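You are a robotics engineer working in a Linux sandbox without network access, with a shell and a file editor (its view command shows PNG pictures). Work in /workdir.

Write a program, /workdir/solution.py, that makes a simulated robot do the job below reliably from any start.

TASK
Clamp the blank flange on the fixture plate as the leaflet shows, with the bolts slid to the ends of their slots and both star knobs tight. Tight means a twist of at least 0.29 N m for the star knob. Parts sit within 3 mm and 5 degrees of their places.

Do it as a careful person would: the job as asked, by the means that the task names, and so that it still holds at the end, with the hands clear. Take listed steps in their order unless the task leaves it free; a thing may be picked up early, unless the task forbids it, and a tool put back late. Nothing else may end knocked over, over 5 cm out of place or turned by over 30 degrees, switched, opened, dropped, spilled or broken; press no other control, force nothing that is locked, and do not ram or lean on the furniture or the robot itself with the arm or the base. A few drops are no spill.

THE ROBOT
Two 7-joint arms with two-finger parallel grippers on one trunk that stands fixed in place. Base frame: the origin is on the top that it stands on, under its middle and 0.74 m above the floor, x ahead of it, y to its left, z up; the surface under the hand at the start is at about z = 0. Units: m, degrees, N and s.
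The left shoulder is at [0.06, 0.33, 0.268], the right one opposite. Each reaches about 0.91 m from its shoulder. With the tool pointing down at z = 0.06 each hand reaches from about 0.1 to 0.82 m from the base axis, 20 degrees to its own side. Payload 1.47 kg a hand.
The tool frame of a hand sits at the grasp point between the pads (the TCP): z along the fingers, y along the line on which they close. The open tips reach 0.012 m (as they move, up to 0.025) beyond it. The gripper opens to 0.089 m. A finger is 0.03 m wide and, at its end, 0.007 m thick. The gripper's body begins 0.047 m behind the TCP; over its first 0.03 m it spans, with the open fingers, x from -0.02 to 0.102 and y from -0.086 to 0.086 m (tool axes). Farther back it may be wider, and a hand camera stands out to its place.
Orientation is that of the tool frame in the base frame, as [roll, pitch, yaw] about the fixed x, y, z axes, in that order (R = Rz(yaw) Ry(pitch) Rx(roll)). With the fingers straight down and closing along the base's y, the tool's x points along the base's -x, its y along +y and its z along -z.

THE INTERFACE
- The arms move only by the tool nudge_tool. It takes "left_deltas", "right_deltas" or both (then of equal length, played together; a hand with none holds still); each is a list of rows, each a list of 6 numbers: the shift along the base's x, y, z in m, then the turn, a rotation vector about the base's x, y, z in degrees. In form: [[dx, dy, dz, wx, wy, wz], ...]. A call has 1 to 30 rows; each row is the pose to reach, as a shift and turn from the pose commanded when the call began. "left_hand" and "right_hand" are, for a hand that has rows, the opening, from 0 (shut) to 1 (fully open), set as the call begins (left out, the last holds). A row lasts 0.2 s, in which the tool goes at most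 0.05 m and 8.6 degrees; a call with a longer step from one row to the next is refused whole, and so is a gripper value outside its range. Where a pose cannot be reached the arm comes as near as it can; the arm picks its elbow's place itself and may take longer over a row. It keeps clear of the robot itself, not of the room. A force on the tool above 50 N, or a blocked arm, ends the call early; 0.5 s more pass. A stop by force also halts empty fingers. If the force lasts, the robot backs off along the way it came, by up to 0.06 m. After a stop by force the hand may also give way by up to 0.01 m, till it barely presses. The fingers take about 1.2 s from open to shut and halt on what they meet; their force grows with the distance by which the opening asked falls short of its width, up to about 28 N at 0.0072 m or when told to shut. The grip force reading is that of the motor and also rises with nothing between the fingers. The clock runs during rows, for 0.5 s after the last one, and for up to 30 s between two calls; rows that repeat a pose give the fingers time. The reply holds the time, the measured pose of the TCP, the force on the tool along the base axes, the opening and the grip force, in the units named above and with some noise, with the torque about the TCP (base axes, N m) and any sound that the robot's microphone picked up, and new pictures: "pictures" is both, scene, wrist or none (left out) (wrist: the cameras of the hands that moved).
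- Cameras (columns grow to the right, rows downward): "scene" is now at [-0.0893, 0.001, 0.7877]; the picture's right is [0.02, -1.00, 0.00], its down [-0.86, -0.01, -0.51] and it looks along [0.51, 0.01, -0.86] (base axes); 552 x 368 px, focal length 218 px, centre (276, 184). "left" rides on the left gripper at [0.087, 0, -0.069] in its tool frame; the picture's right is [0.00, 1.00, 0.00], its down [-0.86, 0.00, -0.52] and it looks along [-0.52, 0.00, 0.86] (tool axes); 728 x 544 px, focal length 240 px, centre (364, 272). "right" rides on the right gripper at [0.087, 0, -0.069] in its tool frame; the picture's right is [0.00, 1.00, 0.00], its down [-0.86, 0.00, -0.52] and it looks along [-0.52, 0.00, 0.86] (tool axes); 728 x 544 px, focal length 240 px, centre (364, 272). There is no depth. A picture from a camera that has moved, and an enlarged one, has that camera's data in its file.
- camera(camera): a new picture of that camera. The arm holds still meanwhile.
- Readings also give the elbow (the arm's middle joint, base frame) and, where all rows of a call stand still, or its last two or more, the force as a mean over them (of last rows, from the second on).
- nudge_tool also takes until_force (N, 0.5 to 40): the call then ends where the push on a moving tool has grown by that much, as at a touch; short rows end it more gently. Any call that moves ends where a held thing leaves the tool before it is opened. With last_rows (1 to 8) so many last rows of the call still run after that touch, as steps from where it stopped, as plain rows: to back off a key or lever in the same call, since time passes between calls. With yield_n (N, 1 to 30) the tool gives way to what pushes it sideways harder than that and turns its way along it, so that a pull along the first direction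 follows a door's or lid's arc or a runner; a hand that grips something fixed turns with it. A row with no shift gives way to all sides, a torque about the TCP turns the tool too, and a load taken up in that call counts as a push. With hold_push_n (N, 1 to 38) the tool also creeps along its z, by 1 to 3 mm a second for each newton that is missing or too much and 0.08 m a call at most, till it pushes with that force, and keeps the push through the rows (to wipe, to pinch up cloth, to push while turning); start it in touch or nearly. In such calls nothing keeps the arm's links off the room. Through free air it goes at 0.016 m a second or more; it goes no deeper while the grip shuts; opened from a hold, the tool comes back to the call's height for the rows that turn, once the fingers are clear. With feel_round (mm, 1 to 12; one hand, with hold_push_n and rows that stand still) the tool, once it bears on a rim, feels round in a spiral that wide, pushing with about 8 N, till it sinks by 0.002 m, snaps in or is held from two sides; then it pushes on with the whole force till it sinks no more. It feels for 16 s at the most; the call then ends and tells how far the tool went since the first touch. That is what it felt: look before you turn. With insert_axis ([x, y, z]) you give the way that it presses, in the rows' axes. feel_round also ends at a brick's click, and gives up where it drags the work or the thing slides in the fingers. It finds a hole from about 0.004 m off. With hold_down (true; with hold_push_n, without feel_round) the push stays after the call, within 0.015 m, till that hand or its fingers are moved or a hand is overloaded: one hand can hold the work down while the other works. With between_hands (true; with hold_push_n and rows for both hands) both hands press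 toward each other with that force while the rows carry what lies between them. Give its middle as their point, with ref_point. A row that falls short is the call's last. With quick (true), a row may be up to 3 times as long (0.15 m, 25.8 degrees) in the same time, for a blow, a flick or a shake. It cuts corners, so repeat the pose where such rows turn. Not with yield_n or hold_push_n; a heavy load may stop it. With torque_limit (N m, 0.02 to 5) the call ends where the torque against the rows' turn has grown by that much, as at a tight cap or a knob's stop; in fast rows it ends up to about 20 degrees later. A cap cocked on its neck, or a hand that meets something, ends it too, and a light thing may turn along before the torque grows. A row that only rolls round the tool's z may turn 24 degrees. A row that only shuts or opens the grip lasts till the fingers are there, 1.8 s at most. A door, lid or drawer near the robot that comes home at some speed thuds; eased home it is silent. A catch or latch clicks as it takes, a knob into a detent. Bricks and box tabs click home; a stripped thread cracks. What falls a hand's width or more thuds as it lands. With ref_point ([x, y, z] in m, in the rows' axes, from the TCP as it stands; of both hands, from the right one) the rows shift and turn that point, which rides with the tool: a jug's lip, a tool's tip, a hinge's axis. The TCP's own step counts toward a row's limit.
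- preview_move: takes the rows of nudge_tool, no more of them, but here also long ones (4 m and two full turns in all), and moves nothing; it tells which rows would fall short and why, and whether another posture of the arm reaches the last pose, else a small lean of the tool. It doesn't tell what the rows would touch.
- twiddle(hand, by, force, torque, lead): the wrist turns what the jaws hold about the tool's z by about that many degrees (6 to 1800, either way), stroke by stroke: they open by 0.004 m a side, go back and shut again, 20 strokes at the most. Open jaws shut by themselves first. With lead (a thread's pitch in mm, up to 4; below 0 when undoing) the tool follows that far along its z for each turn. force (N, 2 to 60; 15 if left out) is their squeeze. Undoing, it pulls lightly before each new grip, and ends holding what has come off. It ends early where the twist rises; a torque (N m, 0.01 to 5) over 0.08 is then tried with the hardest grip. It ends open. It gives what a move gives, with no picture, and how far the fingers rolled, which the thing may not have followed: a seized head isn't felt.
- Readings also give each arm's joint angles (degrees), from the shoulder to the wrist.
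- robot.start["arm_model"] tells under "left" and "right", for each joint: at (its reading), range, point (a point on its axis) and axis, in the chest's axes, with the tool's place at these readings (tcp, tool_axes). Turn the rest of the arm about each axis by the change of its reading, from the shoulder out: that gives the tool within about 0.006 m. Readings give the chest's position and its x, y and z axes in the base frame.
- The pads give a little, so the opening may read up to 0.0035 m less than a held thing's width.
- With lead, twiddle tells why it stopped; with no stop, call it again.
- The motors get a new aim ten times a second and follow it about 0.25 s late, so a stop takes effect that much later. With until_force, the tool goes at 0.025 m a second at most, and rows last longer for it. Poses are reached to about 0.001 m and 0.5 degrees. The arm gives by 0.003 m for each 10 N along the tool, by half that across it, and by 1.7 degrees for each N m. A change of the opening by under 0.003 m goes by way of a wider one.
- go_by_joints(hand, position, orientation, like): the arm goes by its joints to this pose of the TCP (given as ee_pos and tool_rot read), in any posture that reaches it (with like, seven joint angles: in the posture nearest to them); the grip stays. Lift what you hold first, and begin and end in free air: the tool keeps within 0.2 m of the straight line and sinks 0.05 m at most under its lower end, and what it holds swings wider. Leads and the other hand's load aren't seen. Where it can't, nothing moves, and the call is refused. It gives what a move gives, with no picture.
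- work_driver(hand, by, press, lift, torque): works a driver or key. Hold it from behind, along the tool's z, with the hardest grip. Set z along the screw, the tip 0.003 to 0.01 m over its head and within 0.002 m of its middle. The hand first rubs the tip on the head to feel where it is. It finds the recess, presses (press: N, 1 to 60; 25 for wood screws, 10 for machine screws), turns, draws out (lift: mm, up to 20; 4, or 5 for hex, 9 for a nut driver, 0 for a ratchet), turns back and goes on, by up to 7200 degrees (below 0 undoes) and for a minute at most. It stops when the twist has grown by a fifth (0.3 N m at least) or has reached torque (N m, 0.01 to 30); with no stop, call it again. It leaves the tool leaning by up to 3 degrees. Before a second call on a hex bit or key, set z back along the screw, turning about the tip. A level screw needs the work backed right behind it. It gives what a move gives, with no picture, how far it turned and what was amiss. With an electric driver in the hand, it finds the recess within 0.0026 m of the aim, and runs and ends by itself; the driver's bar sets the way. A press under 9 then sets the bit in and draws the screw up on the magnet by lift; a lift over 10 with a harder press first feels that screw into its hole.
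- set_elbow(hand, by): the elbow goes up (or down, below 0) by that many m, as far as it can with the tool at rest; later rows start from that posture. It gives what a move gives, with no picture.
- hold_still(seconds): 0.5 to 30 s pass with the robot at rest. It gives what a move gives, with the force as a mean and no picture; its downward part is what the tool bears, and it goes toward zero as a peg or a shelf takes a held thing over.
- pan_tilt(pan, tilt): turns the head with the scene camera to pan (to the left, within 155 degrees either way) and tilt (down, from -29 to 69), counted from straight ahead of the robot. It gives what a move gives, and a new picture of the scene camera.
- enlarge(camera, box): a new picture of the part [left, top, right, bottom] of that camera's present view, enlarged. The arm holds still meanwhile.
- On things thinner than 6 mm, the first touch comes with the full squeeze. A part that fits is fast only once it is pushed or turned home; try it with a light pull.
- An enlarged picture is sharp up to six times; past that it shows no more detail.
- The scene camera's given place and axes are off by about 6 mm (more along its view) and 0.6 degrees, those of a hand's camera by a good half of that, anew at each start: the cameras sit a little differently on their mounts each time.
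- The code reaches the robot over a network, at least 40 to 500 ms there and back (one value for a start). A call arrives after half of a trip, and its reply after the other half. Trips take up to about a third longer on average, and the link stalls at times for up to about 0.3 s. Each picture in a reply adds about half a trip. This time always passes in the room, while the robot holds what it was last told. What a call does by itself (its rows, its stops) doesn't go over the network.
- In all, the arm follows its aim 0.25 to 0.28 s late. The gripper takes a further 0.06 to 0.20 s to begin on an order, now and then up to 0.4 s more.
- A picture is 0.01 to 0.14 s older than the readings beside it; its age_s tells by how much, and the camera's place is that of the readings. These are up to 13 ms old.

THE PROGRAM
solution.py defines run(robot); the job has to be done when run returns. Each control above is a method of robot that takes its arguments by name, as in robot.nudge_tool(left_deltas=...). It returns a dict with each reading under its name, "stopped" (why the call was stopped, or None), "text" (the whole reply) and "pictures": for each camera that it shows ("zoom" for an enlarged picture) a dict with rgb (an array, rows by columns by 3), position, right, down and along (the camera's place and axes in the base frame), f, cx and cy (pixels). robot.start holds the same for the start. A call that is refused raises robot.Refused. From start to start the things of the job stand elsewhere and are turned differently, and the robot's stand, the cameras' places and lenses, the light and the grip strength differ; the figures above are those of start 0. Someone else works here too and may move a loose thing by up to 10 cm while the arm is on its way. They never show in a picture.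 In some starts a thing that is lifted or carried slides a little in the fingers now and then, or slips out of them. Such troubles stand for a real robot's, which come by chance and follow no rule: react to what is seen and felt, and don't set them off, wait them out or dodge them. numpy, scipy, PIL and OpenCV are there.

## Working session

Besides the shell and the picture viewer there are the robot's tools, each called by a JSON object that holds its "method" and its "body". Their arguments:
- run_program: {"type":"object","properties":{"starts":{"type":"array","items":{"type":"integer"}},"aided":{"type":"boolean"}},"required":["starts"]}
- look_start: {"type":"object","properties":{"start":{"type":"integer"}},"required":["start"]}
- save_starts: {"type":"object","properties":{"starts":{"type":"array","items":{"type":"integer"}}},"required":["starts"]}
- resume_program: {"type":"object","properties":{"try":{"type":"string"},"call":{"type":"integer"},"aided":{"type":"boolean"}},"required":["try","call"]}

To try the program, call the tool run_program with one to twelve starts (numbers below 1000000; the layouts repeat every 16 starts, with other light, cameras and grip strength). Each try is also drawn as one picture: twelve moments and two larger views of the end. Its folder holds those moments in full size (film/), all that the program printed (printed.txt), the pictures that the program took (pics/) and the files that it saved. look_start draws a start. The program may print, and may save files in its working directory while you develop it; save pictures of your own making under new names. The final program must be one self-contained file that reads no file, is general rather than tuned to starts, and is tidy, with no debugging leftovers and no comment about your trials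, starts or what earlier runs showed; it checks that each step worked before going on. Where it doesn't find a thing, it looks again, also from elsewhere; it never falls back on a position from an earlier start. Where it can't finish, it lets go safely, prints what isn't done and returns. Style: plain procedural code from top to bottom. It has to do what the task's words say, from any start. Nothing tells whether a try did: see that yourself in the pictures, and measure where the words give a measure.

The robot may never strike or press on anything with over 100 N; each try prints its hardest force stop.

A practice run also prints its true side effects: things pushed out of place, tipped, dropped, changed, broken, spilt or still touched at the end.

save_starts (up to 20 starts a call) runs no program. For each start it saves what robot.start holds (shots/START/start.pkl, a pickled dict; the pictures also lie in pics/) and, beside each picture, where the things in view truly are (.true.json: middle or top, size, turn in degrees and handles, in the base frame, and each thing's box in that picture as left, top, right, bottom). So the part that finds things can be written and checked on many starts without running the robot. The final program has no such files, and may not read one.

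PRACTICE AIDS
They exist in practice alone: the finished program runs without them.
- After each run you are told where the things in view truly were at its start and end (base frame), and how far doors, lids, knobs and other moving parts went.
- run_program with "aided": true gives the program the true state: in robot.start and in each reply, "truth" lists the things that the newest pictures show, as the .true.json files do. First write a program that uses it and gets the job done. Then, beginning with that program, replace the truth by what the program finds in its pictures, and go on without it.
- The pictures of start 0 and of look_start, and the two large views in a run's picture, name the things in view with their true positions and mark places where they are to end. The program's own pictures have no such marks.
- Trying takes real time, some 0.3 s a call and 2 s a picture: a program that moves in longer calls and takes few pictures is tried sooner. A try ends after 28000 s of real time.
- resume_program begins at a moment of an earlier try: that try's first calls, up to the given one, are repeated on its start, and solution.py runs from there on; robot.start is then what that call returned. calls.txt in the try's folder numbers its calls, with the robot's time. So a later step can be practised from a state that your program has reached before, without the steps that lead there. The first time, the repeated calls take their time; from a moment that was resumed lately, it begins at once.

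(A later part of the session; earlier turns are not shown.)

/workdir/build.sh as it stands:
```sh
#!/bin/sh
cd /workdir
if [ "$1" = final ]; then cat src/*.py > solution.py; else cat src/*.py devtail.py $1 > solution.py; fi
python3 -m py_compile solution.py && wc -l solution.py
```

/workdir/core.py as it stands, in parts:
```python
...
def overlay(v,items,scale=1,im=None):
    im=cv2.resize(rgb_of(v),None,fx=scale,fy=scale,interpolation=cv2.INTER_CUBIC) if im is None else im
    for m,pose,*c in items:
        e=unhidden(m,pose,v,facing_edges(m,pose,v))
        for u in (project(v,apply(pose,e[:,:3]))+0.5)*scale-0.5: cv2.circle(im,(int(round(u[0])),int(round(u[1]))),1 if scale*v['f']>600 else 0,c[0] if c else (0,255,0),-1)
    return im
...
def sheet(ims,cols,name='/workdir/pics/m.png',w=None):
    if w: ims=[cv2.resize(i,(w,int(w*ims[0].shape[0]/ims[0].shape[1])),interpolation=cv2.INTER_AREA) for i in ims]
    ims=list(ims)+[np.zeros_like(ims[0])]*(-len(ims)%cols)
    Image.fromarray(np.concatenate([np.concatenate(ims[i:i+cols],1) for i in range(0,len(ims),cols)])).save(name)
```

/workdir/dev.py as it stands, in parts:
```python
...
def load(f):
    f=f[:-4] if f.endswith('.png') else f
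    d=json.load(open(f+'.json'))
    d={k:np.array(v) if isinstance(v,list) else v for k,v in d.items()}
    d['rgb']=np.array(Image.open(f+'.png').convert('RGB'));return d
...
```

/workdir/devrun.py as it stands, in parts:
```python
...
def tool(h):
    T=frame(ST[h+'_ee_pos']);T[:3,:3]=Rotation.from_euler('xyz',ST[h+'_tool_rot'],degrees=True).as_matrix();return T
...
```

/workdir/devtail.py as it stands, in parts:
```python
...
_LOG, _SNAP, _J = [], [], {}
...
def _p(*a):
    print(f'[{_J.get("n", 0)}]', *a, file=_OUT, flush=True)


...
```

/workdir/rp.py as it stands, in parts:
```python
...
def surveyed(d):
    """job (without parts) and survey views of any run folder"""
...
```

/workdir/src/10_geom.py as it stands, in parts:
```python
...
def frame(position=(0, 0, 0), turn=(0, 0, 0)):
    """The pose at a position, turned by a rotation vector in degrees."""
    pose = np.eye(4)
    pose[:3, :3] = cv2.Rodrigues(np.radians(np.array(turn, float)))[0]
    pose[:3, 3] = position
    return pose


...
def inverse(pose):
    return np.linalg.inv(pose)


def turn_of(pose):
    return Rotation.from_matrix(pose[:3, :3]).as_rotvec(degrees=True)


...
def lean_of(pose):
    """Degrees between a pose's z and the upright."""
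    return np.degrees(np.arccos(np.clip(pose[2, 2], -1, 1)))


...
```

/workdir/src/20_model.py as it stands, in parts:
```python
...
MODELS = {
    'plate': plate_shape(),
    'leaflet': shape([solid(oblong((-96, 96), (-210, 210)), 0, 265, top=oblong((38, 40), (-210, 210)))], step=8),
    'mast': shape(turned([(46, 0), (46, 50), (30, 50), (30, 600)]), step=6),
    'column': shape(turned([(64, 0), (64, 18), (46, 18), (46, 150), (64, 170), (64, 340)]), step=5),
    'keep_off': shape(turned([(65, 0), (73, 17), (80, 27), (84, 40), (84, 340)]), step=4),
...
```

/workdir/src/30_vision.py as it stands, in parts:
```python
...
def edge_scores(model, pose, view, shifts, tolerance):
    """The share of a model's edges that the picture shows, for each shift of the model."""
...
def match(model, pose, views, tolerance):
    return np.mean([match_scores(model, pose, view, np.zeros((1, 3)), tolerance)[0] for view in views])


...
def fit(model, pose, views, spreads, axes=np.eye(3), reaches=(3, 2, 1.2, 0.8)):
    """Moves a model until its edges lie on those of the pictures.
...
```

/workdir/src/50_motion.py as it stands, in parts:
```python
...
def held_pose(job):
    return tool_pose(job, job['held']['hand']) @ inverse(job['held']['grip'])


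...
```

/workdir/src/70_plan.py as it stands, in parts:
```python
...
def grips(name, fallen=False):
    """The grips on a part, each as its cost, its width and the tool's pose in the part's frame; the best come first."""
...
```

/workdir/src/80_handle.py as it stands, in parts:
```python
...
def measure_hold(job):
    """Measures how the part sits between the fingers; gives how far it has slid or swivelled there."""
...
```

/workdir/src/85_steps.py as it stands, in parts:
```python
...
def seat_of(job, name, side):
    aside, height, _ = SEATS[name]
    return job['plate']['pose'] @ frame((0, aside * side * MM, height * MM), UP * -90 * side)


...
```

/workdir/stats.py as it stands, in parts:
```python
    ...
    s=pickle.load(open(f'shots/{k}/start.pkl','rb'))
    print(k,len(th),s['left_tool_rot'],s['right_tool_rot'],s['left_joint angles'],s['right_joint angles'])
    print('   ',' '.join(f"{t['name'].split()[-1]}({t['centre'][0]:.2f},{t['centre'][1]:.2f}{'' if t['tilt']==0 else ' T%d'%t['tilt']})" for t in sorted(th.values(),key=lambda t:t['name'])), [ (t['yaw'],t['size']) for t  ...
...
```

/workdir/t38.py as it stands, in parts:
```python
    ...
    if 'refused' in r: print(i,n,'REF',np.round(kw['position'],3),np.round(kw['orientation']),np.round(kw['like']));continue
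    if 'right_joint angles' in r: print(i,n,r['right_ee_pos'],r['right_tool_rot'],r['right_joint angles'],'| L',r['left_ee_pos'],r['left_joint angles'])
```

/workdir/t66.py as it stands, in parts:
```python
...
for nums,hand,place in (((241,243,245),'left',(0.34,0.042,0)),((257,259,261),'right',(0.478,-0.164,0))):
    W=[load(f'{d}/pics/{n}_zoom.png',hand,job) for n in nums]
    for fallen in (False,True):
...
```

View /workdir/pics/b.png

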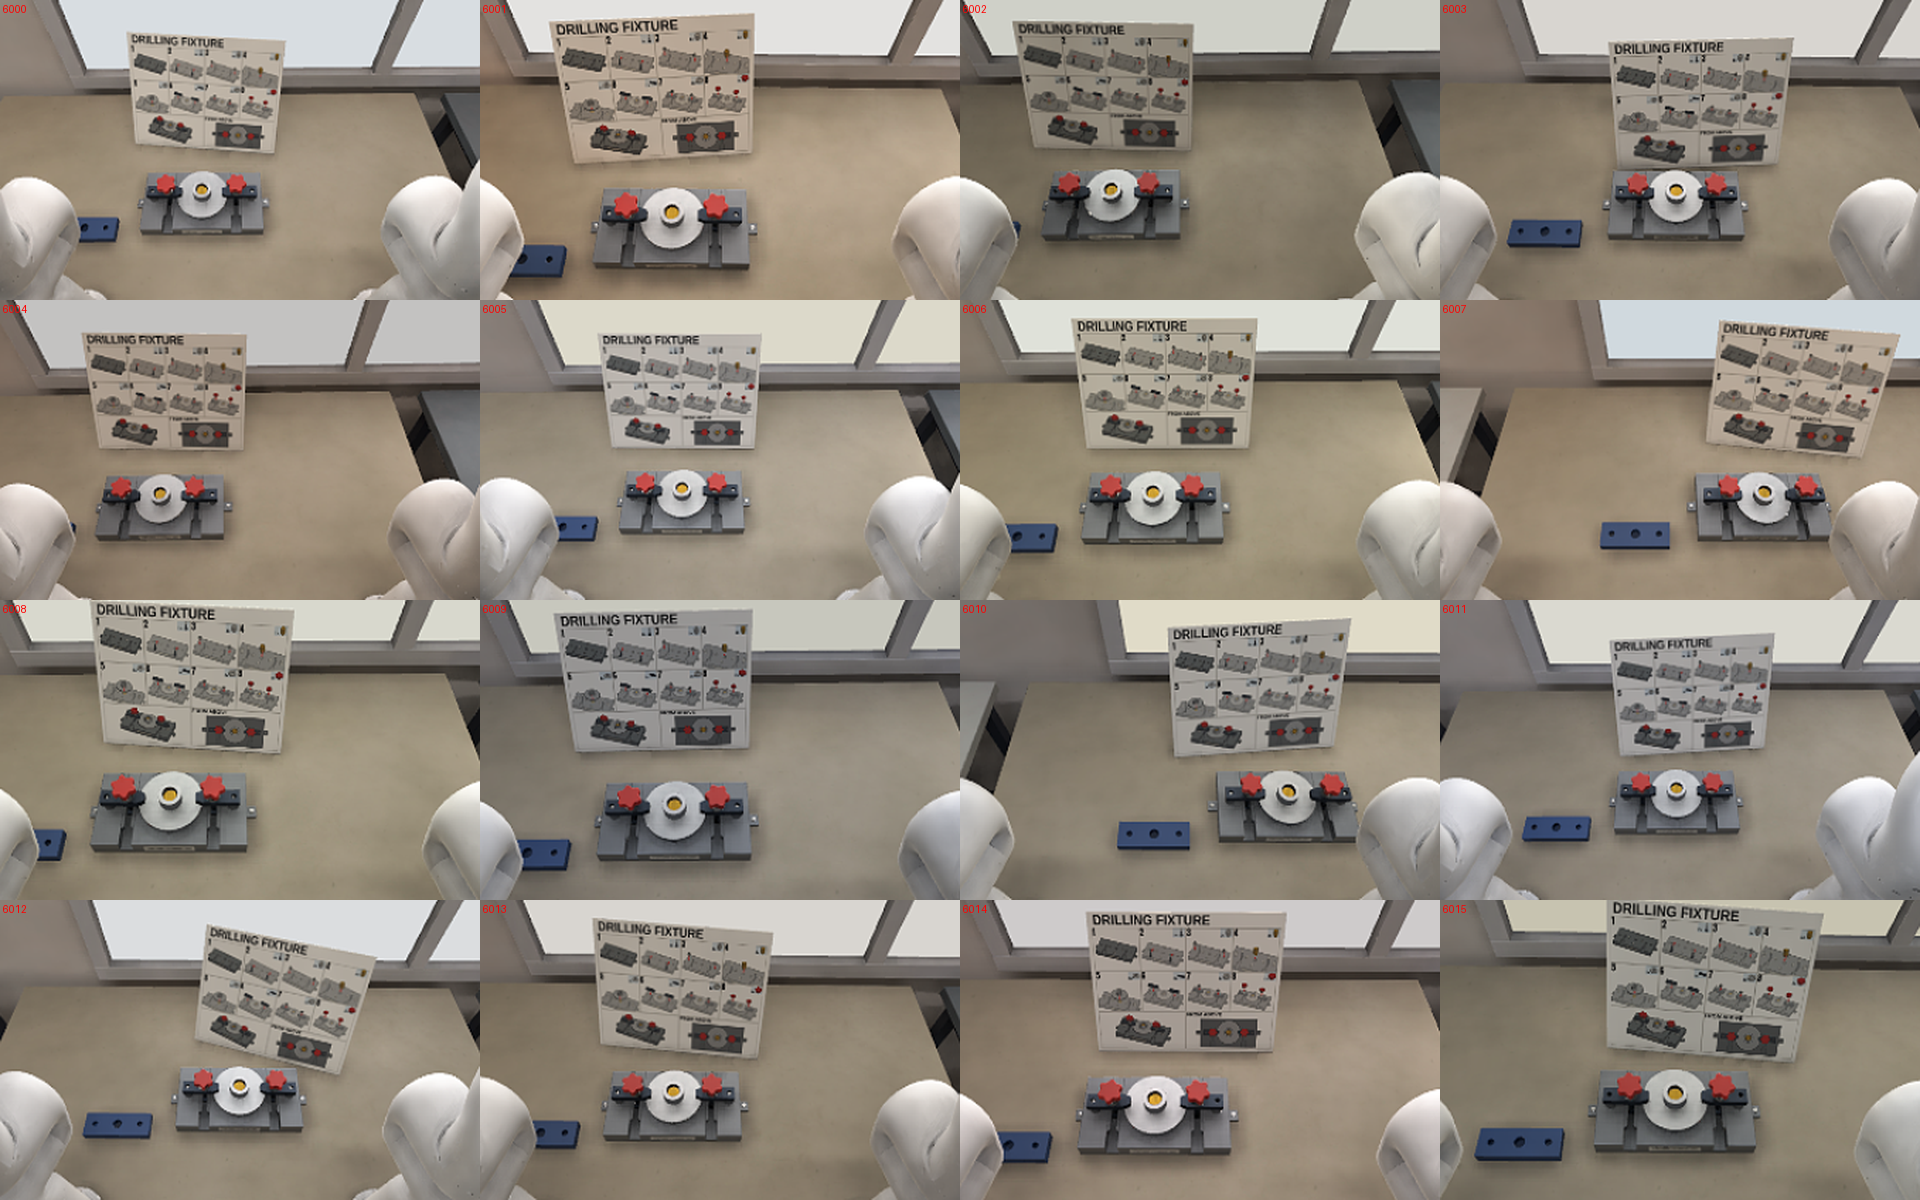

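View /workdir/pics/a.png

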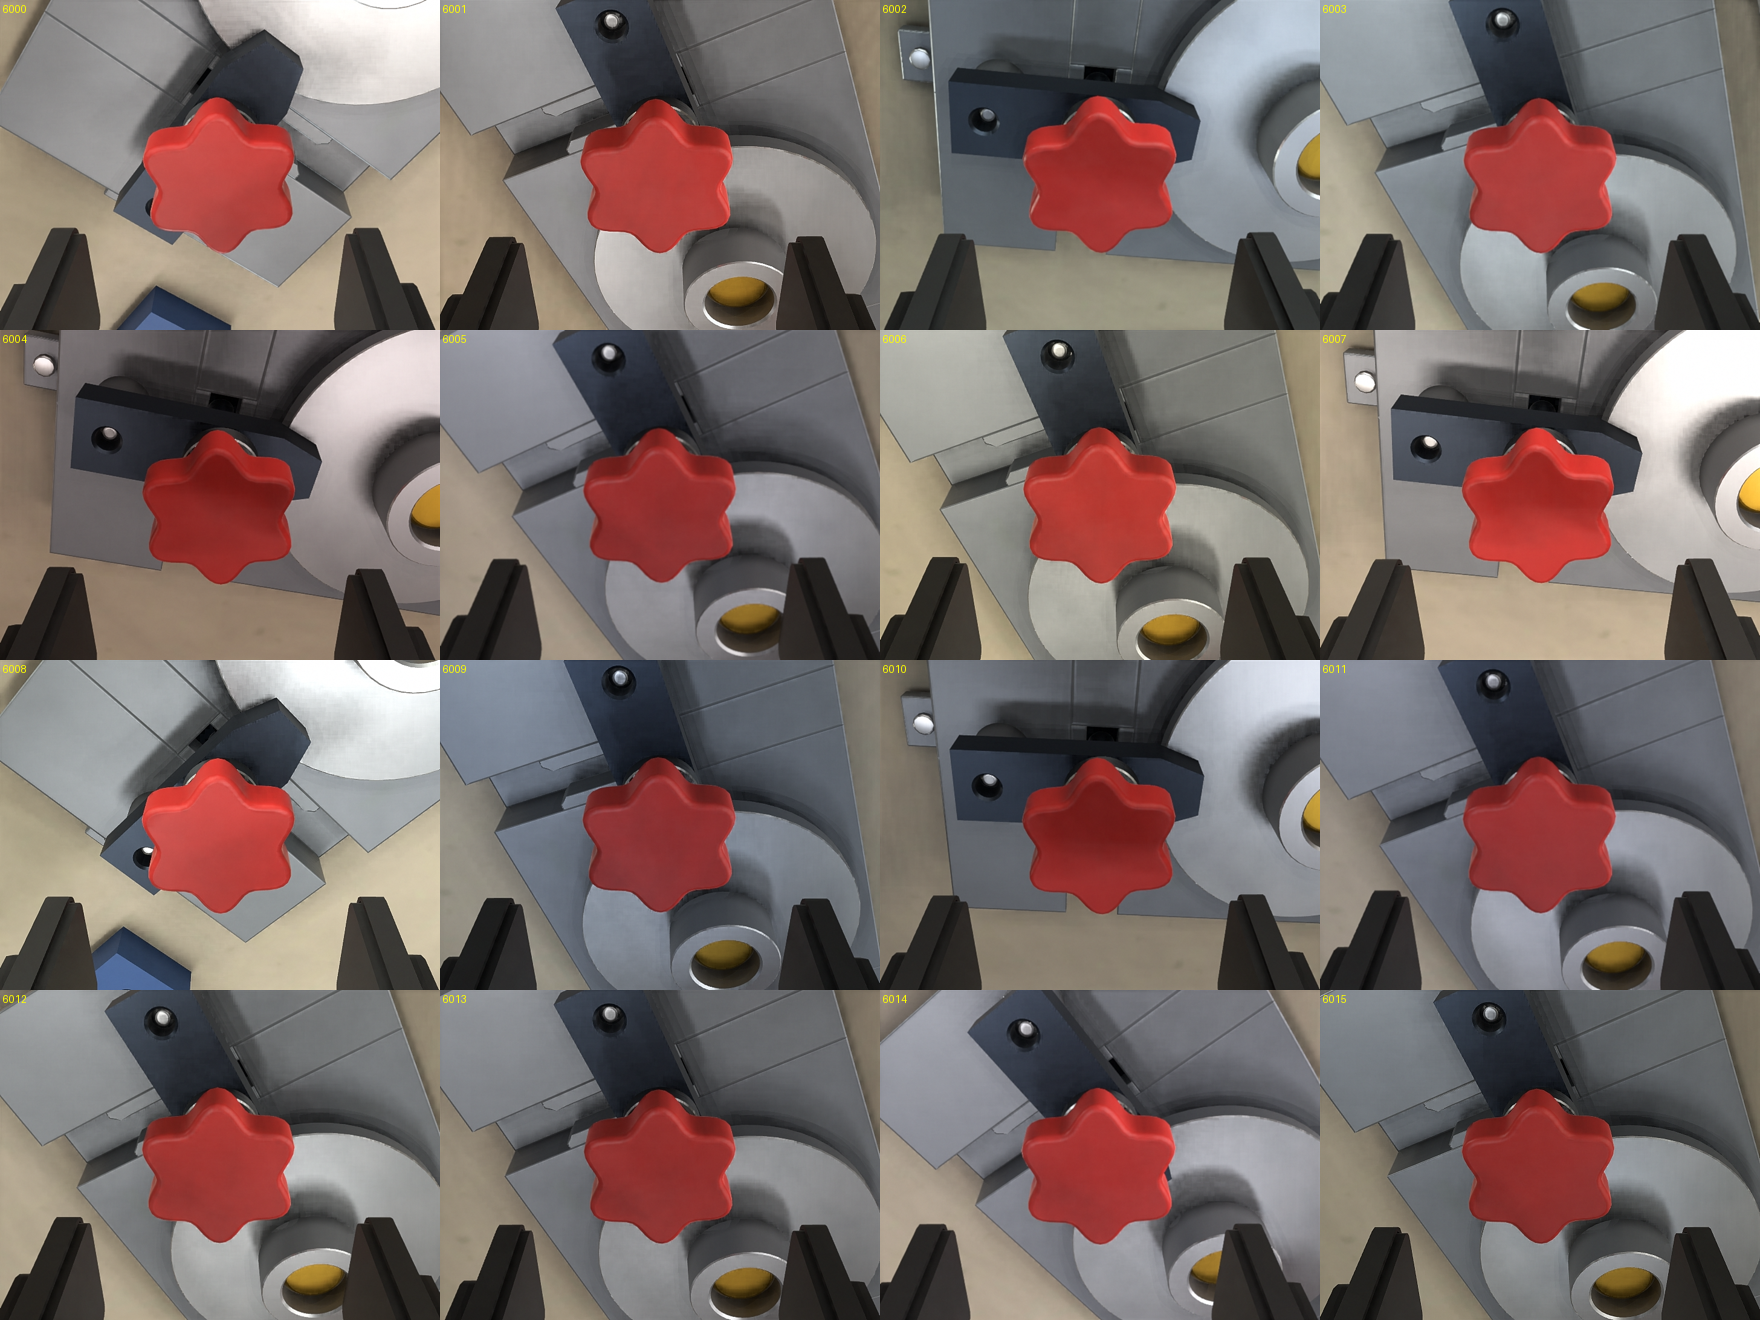

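```bash
cd /workdir && grep -h -v "^[0-9]* [0-9.]* s [a-z_]*$" runs/03[89]*/calls.txt | cut -d' ' -f4- | cut -c1-120 | sort | uniq -c | sort -rn | head; python3 - <<'EOF'
import glob, json
from PIL import Image, ImageDraw
rows=[]
for d in sorted(glob.glob('runs/03[89]_start*')):
    F=sorted(glob.glob(d+'/pics/*zoom.png'),key=lambda f:int(f.split('/')[-1].split('_')[0]))
    fs=[json.load(open(f[:-4]+'.json'))['f'] for f in F]
    i=0
    while i<len(F)-2:
        if all(330<x<400 for x in fs[i:i+3]) and abs(fs[i]-fs[i+2])<60:
            rows.append((d[-4:],[F[i-2],F[i-1],F[i+2],F[i+3]]));i+=3
        else: i+=1
print([r[0] for r in rows])
W,H=240,180
S=Image.new('RGB',(8*W+20,H*((len(rows)+1)//2)))
for k,(n,fs) in enumerate(rows):
    for j,f in enumerate(fs):
        im=Image.open(f).convert('RGB').resize((W,H));ImageDraw.Draw(im).text((3,3),n+' '+f.split('/')[-1][:3],fill=(255,255,0));S.paste(im,((k%2*4+j)*W+k%2*20,k//2*H))
S.save('pics/a.png')
EOF
```

```text
['6000', '6000', '6003', '6003', '6003', '6003', '6003', '6004', '6005', '6007', '6007', '6009', '6011', '6011', '6011', '6011', '6012', '6013', '6013']
```

View /workdir/pics/a.png

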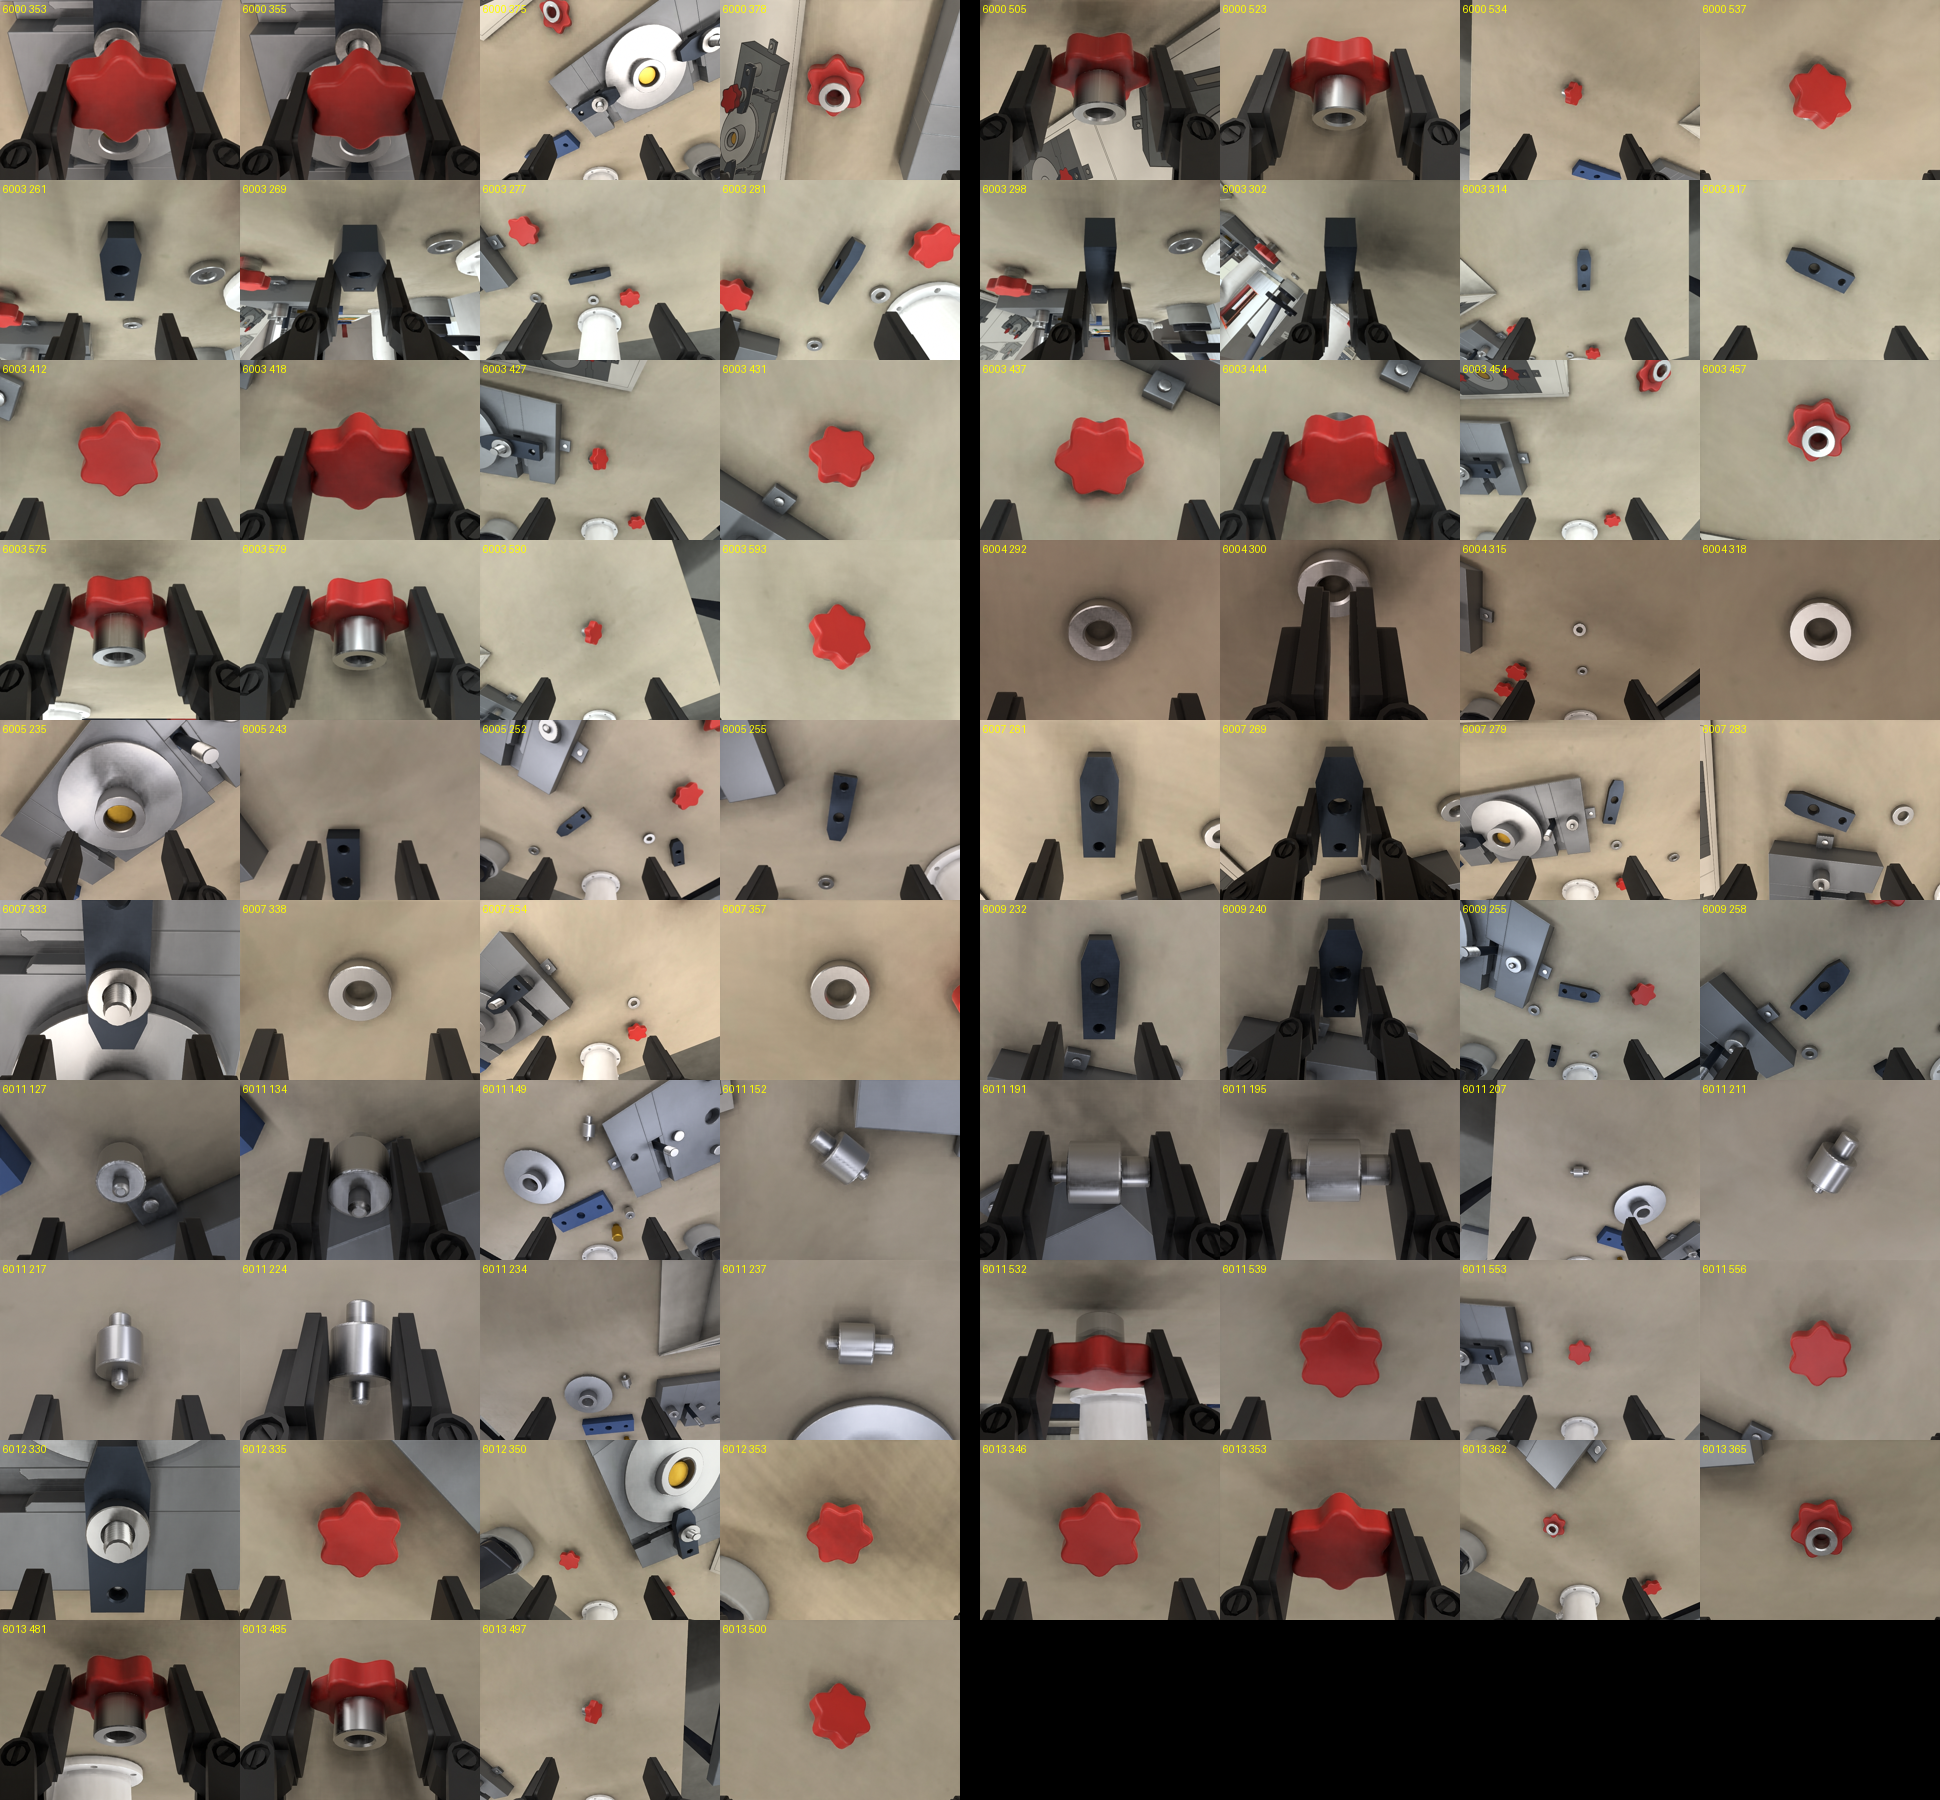

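```bash
cd /workdir && python3 - <<'EOF'
import glob, json, numpy as np
from PIL import Image, ImageDraw
def files(d): return sorted(glob.glob(d+'/pics/*zoom.png'),key=lambda f:int(f.split('/')[-1].split('_')[0]))
num=lambda f:int(f.split('/')[-1].split('_')[0])
d='runs/038_start6000';F=files(d);C=[l.split() for l in open(d+'/calls.txt')];E=[i for i,c in enumerate(C) if c[3]=='enlarge']
k=[num(f) for f in F].index(353);print([' '.join(c) for c in C[E[k]-3:E[k+3]]])
sel=[f for f in F if 340<=num(f)<=378][:8]
sel+=[None]*(-len(sel)%8)
sel+=[f for f in files('runs/039_start6009') if 300<=num(f)<=400][:16]
sel+=[None]*(-len(sel)%8)
sel+=[f for f in files('runs/039_start6014') if num(f)<=230][:24]
W,H=240,180
S=Image.new('RGB',(8*W,H*((len(sel)+7)//8)))
for i,f in enumerate(sel):
    if f:
        im=Image.open(f).convert('RGB').resize((W,H));ImageDraw.Draw(im).text((3,3),f.split('/')[1][-4:]+' '+f.split('/')[-1][:3],fill=(255,255,0));S.paste(im,(i%8*W,i//8*H))
S.save('pics/a.png')
EOF
```

```text
['310 496.9 s enlarge', '311 498.4 s go_by_joints', '312 500.4 s go_by_joints', '313 500.6 s enlarge', '314 501.7 s go_by_joints', '315 501.8 s enlarge', '316 503.1 s nudge_tool', '317 503.9 s nudge_tool', '318 506.0 s nudge_tool', '319 508.4 s nudge_tool', '320 510.1 s nudge_tool', '321 512.9 s nudge_tool', '322 513.8 s nudge_tool', '323 515.6 s nudge_tool', '324 517.6 s nudge_tool', '325 519.0 s go_by_joints', '326 521.9 s go_by_joints', '327 524.9 s go_by_joints', '328 526.8 s go_by_joints', '329 528.7 s go_by_joints', '330 528.8 s enlarge', '331 532.1 s go_by_joints']
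```

View /workdir/pics/a.png

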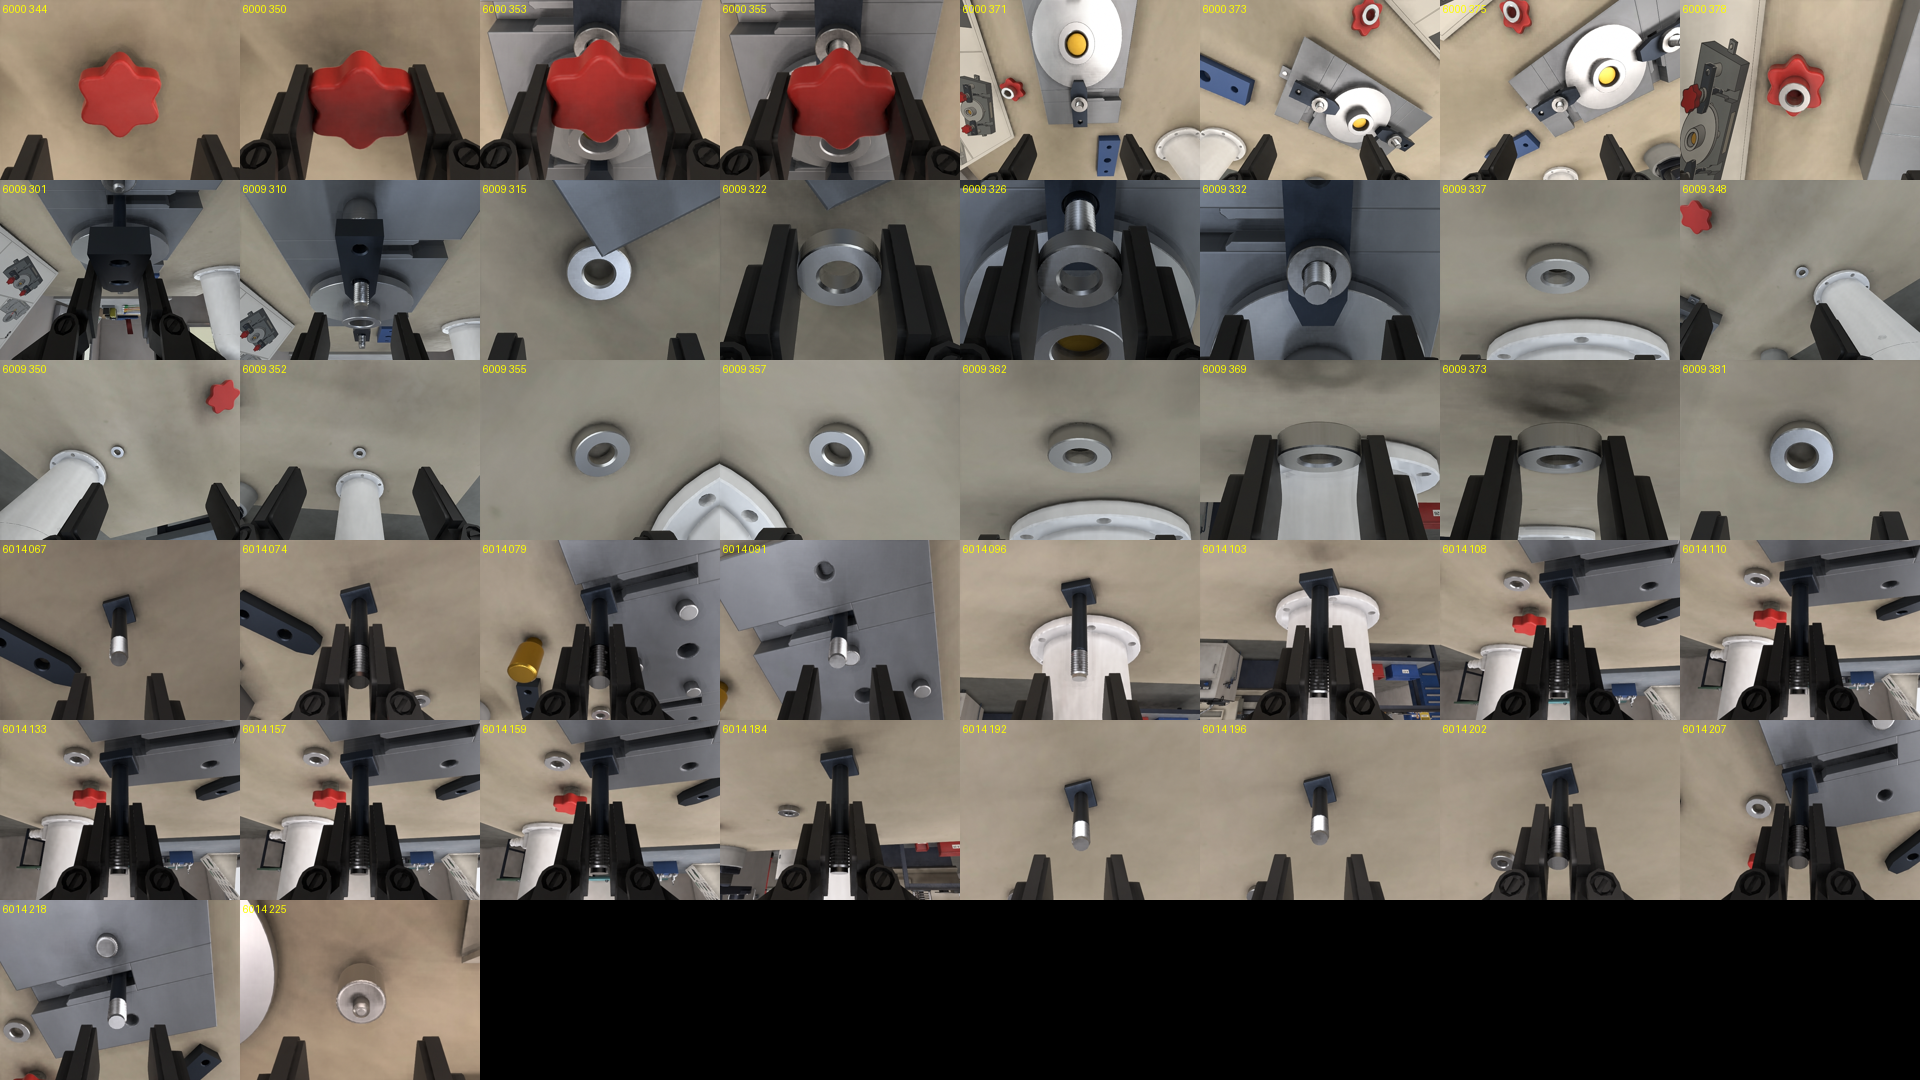

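```bash
cd /workdir && cat > t69.py <<'EOF'
from rp import *
d='runs/038_start6000'
job,_=surveyed(d)
M=MODELS['knob'];ims=[]
g=grips('knob')[0][2]
for n in (350,353,355):
    v=load(f'{d}/pics/{n}_zoom.png','right',job,45);tool=v['tool']
    print(n,'tool',tool[:3,3],lean_of(tool))
    job['held']=dict(part=dict(name='knob'),hand='right',width=.0452,grip=g)
    job['now']={'right_ee_pos':tool[:3,3],'right_tool_rot':Rotation.from_matrix(tool[:3,:3]).as_euler('xyz',degrees=True),'right_gripper_width':.045,'stopped':None}
    import core
    core.hand_view=lambda *a,v=v:v
    r=measure_hold(job);g=job['held']['grip'];P=held_pose(job)
    print('  moved',r,'in tool',inverse(g)[:3,3]*1000,'lean',lean_of(P),'pos',P[:3,3],'score',edge_scores(M,P,v,np.zeros((1,3)),0.0006))
    Q=fit(M,P,[v],[5,5,5,6,6,6],reaches=(3,2,1.2,.8,.6))
    print('  free',(inverse(tool)@Q)[:3,3]*1000,turn_of(Q),Q[:3,3],edge_scores(M,Q,v,np.zeros((1,3)),0.0006))
    ims+=[overlay(v,[(M,P),(M,Q,(0,255,255))])]
print(seat_of(job,'knob',1)[:3,3])
sheet(ims,3,'pics/a.png',620)
EOF
OMP_NUM_THREADS=1 python3 t69.py; python3 - <<'EOF'
import pickle, numpy as np,re
np.set_printoptions(precision=4, suppress=True, linewidth=220)
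d='/workdir/runs/032_start4000'
L=pickle.load(open(d+'/log.pkl','rb'))
n=[int(re.match(r'\[(\d+)',l)[1]) for l in open(d+'/debug.txt') if '===== knob' in l][0]
for i in range(n+8,n+42):
    name,kw,r=L[i]
    if name!='nudge_tool': print(i,name);continue
    h='left' if 'left_deltas' in kw else 'right'
    print(i,r['time'],np.round(kw[h+'_deltas'][-1],4),{k:v for k,v in kw.items() if 'deltas' not in k},r[h+'_ee_pos'],r[h+'_contact_force'],r[h+'_moment'][2],r[h+'_gripper_width'],(r['stopped'] or '')[:30],[l for l in r['text'].split('\n') if 'heard' in l or 'sound' in l])
EOF
```

```text
350 tool [ 0.1398 -0.0495  0.0625] 179.75500835648037
  moved 0.0010953204227438554 in tool [-0.0423 -0.0526 36.234 ] lean 0.247745383839615 pos [ 0.1396 -0.0494  0.0263] score [0.7595]
  free [ 1.0599  0.1044 35.5174] [ 0.5038 -1.383  60.1456] [ 0.1403 -0.0485  0.027 ] [0.7497]
353 tool [0.3398 0.1565 0.1349] 179.72135719127786
  moved 0.004651506997413856 in tool [ 4.4642 -0.0079 36.654 ] lean 0.2877161113958964 pos [0.34   0.161  0.0982] score [0.7219]
  free [ 6.0859 -0.4906 34.9303] [ 1.1691  0.8491 89.243 ] [0.3395 0.1626 0.0999] [0.7338]
355 tool [0.3395 0.1517 0.1355] 179.74677958889578
  moved 0.00018436328361444998 in tool [ 4.5144  0.0467 36.6206] lean 0.3321896795574301 pos [0.3397 0.1562 0.0989] score [0.71]
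  free [ 5.8908 -0.3643 35.1296] [ 0.915   0.5785 89.1887] [0.3393 0.1575 0.1004] [0.7214]
[0.3404 0.1571 0.076 ]
287 543.9 [-0.0022  0.0007 -0.0043 -0.3593 -0.028  -0.2942] {'until_force': 6} [0.205, -0.3333, 0.036] [0.9, 0.1, 0.3] -0.01 0.0588  []
288 545.8 [0. 0. 0. 0. 0. 0.] {'right_hand': 0.0} [0.2051, -0.3334, 0.0361] [0.2, -0.2, 1.2] 0.0 0.0448  []
289 548.2 [ 0.0074 -0.0014  0.025   0.      0.      0.    ] {'until_force': 16} [0.2129, -0.3343, 0.061] [-0.2, -0.6, -1.5] 0.03 0.0448  []
290 enlarge
291 go_by_joints
292 go_by_joints
293 go_by_joints
294 enlarge
295 557.7 [ 0.0004  0.0001 -0.0177  0.0319 -0.2193 -0.1178] {'until_force': 3} [0.1436, -0.0438, 0.0361] [-0.5, -0.8, 0.5] 0.0 0.0448 stopped in row 13 (right hand) []
296 558.9 [0. 0. 0. 0. 0. 0.] {'right_hand': 0.6651685393258427} [0.1437, -0.0438, 0.036] [-0.5, 0.9, 0.1] 0.01 0.0588  []
297 560.5 [ 0.0049  0.0086  0.0474 -0.     -0.     -0.    ] {} [0.1486, -0.0352, 0.0837] [0.1, -0.4, -0.6] 0.0 0.0588  []
298 567.2 [0. 0. 0. 0. 0. 0.] {'right_hand': 0.6651685393258427} [0.1485, -0.0351, 0.0837] [-0.1, -0.1, -0.3] 0.0 0.0588  []
299 go_by_joints
300 preview_move
301 enlarge
302 570.8 [-0.0004  0.0003 -0.0251 -0.1007 -0.1728 -0.2798] {'until_force': 6} [0.1393, -0.0493, 0.0726] [-0.3, -0.2, -0.7] 0.0 0.0588  []
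303 572.6 [ 0.0005 -0.0005 -0.0293  0.0864 -0.0503 -0.3798] {'until_force': 6} [0.1402, -0.0497, 0.0433] [0.0, 0.3, 0.0] -0.01 0.0588  []
304 573.8 [-0.0004 -0.0001 -0.006   0.1019  0.1721  0.5202] {'until_force': 6} [0.1402, -0.0504, 0.0367] [-0.4, -0.7, 0.2] 0.0 0.0588  []
305 575.7 [0. 0. 0. 0. 0. 0.] {'right_hand': 0.0} [0.1395, -0.0502, 0.0372] [0.4, 0.4, -0.3] 0.03 0.0444  []
306 578.0 [-0.     0.     0.025 -0.    -0.     0.   ] {'until_force': 16} [0.1392, -0.0502, 0.062] [-0.2, -0.9, -0.8] 0.0 0.0444  []
307 enlarge
308 go_by_joints
309 go_by_joints
310 enlarge
311 583.9 [ 0.0001 -0.0003 -0.0055  0.1568 -0.2001 -0.3212] {} [0.34, 0.1557, 0.1297] [-0.6, 0.0, -0.3] -0.01 0.0444  []
312 584.7 [ 0.0001  0.0011 -0.0005  0.0606  0.3999  0.279 ] {} [0.34, 0.158, 0.1295] [-0.1, -0.5, -0.1] -0.02 0.0444  []
313 587.1 [ 0.      0.     -0.0102  0.      0.     -0.    ] {'until_force': 3.5} [0.34, 0.1573, 0.1231] [0.7, -0.5, 1.1] 0.0 0.0444 stopped in row 9 (right hand): []
314 589.3 [   0.        0.       -0.0008    0.        0.     -154.4   ] {'torque_limit': 0.12} [0.3392, 0.1578, 0.1221] [-1.8, -1.8, -0.6] 0.03 0.0444  []
315 590.5 [0. 0. 0. 0. 0. 0.] {'right_hand': 0.6966292134831461} [0.3403, 0.158, 0.1221] [0.3, -0.1, -0.1] 0.01 0.0616  []
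316 593.4 [  0.   0.   0.   0.   0. 240.] {} [0.3405, 0.1577, 0.1219] [0.5, -0.7, 0.4] 0.01 0.0616  []
317 594.2 [-0.0001 -0.0009  0.0005  0.1837 -0.2151 -0.0003] {} [0.3402, 0.1568, 0.1231] [0.2, 0.3, 0.3] 0.0 0.0616  []
318 596.1 [0. 0. 0. 0. 0. 0.] {'right_hand': 0.0} [0.3403, 0.1566, 0.123] [-0.2, 0.3, 0.9] -0.03 0.0458  []
319 599.1 [   0.        0.       -0.0011    0.        0.     -234.4   ] {'torque_limit': 0.12} [0.34, 0.1577, 0.1217] [-1.6, 0.9, 2.9] 0.0 0.0458  []
320 600.3 [0. 0. 0. 0. 0. 0.] {'right_hand': 0.6966292134831461} [0.3401, 0.157, 0.1209] [0.5, -0.5, -0.4] -0.03 0.0623  []
```

View /workdir/pics/a.png

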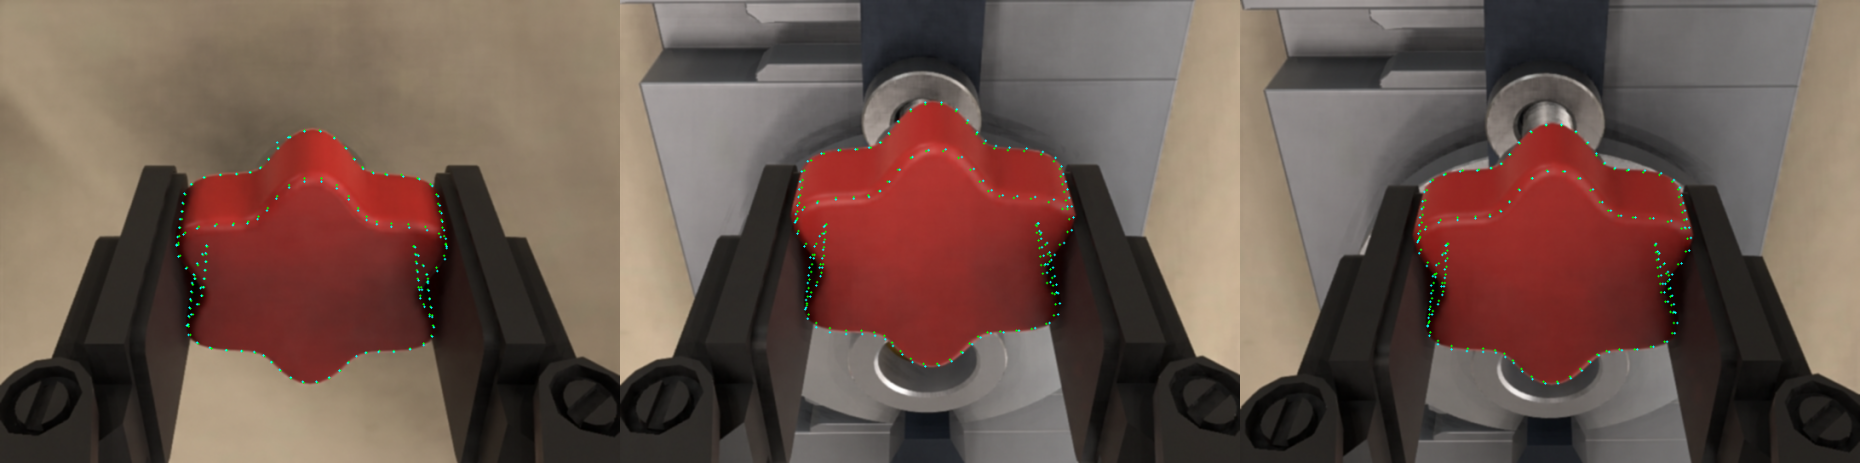

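```bash
cd /workdir && cat > off.py <<'EOF'


# ---- knobs gripped off their middle on purpose
_plan_step = plan_step


def plan_step(job, name, side):
    plan = _plan_step(job, name, side)
    if name == 'knob' and not plan.get('relay') and not _J.get(('off', side)):
        _J['off', side] = True
        plan['grip'] = plan['grip'] @ frame((-0.005 * side, 0, 0))
        _p('OFF CENTRE')
    return plan
EOF
./build.sh off.py
```

```text
1948 solution.py
```

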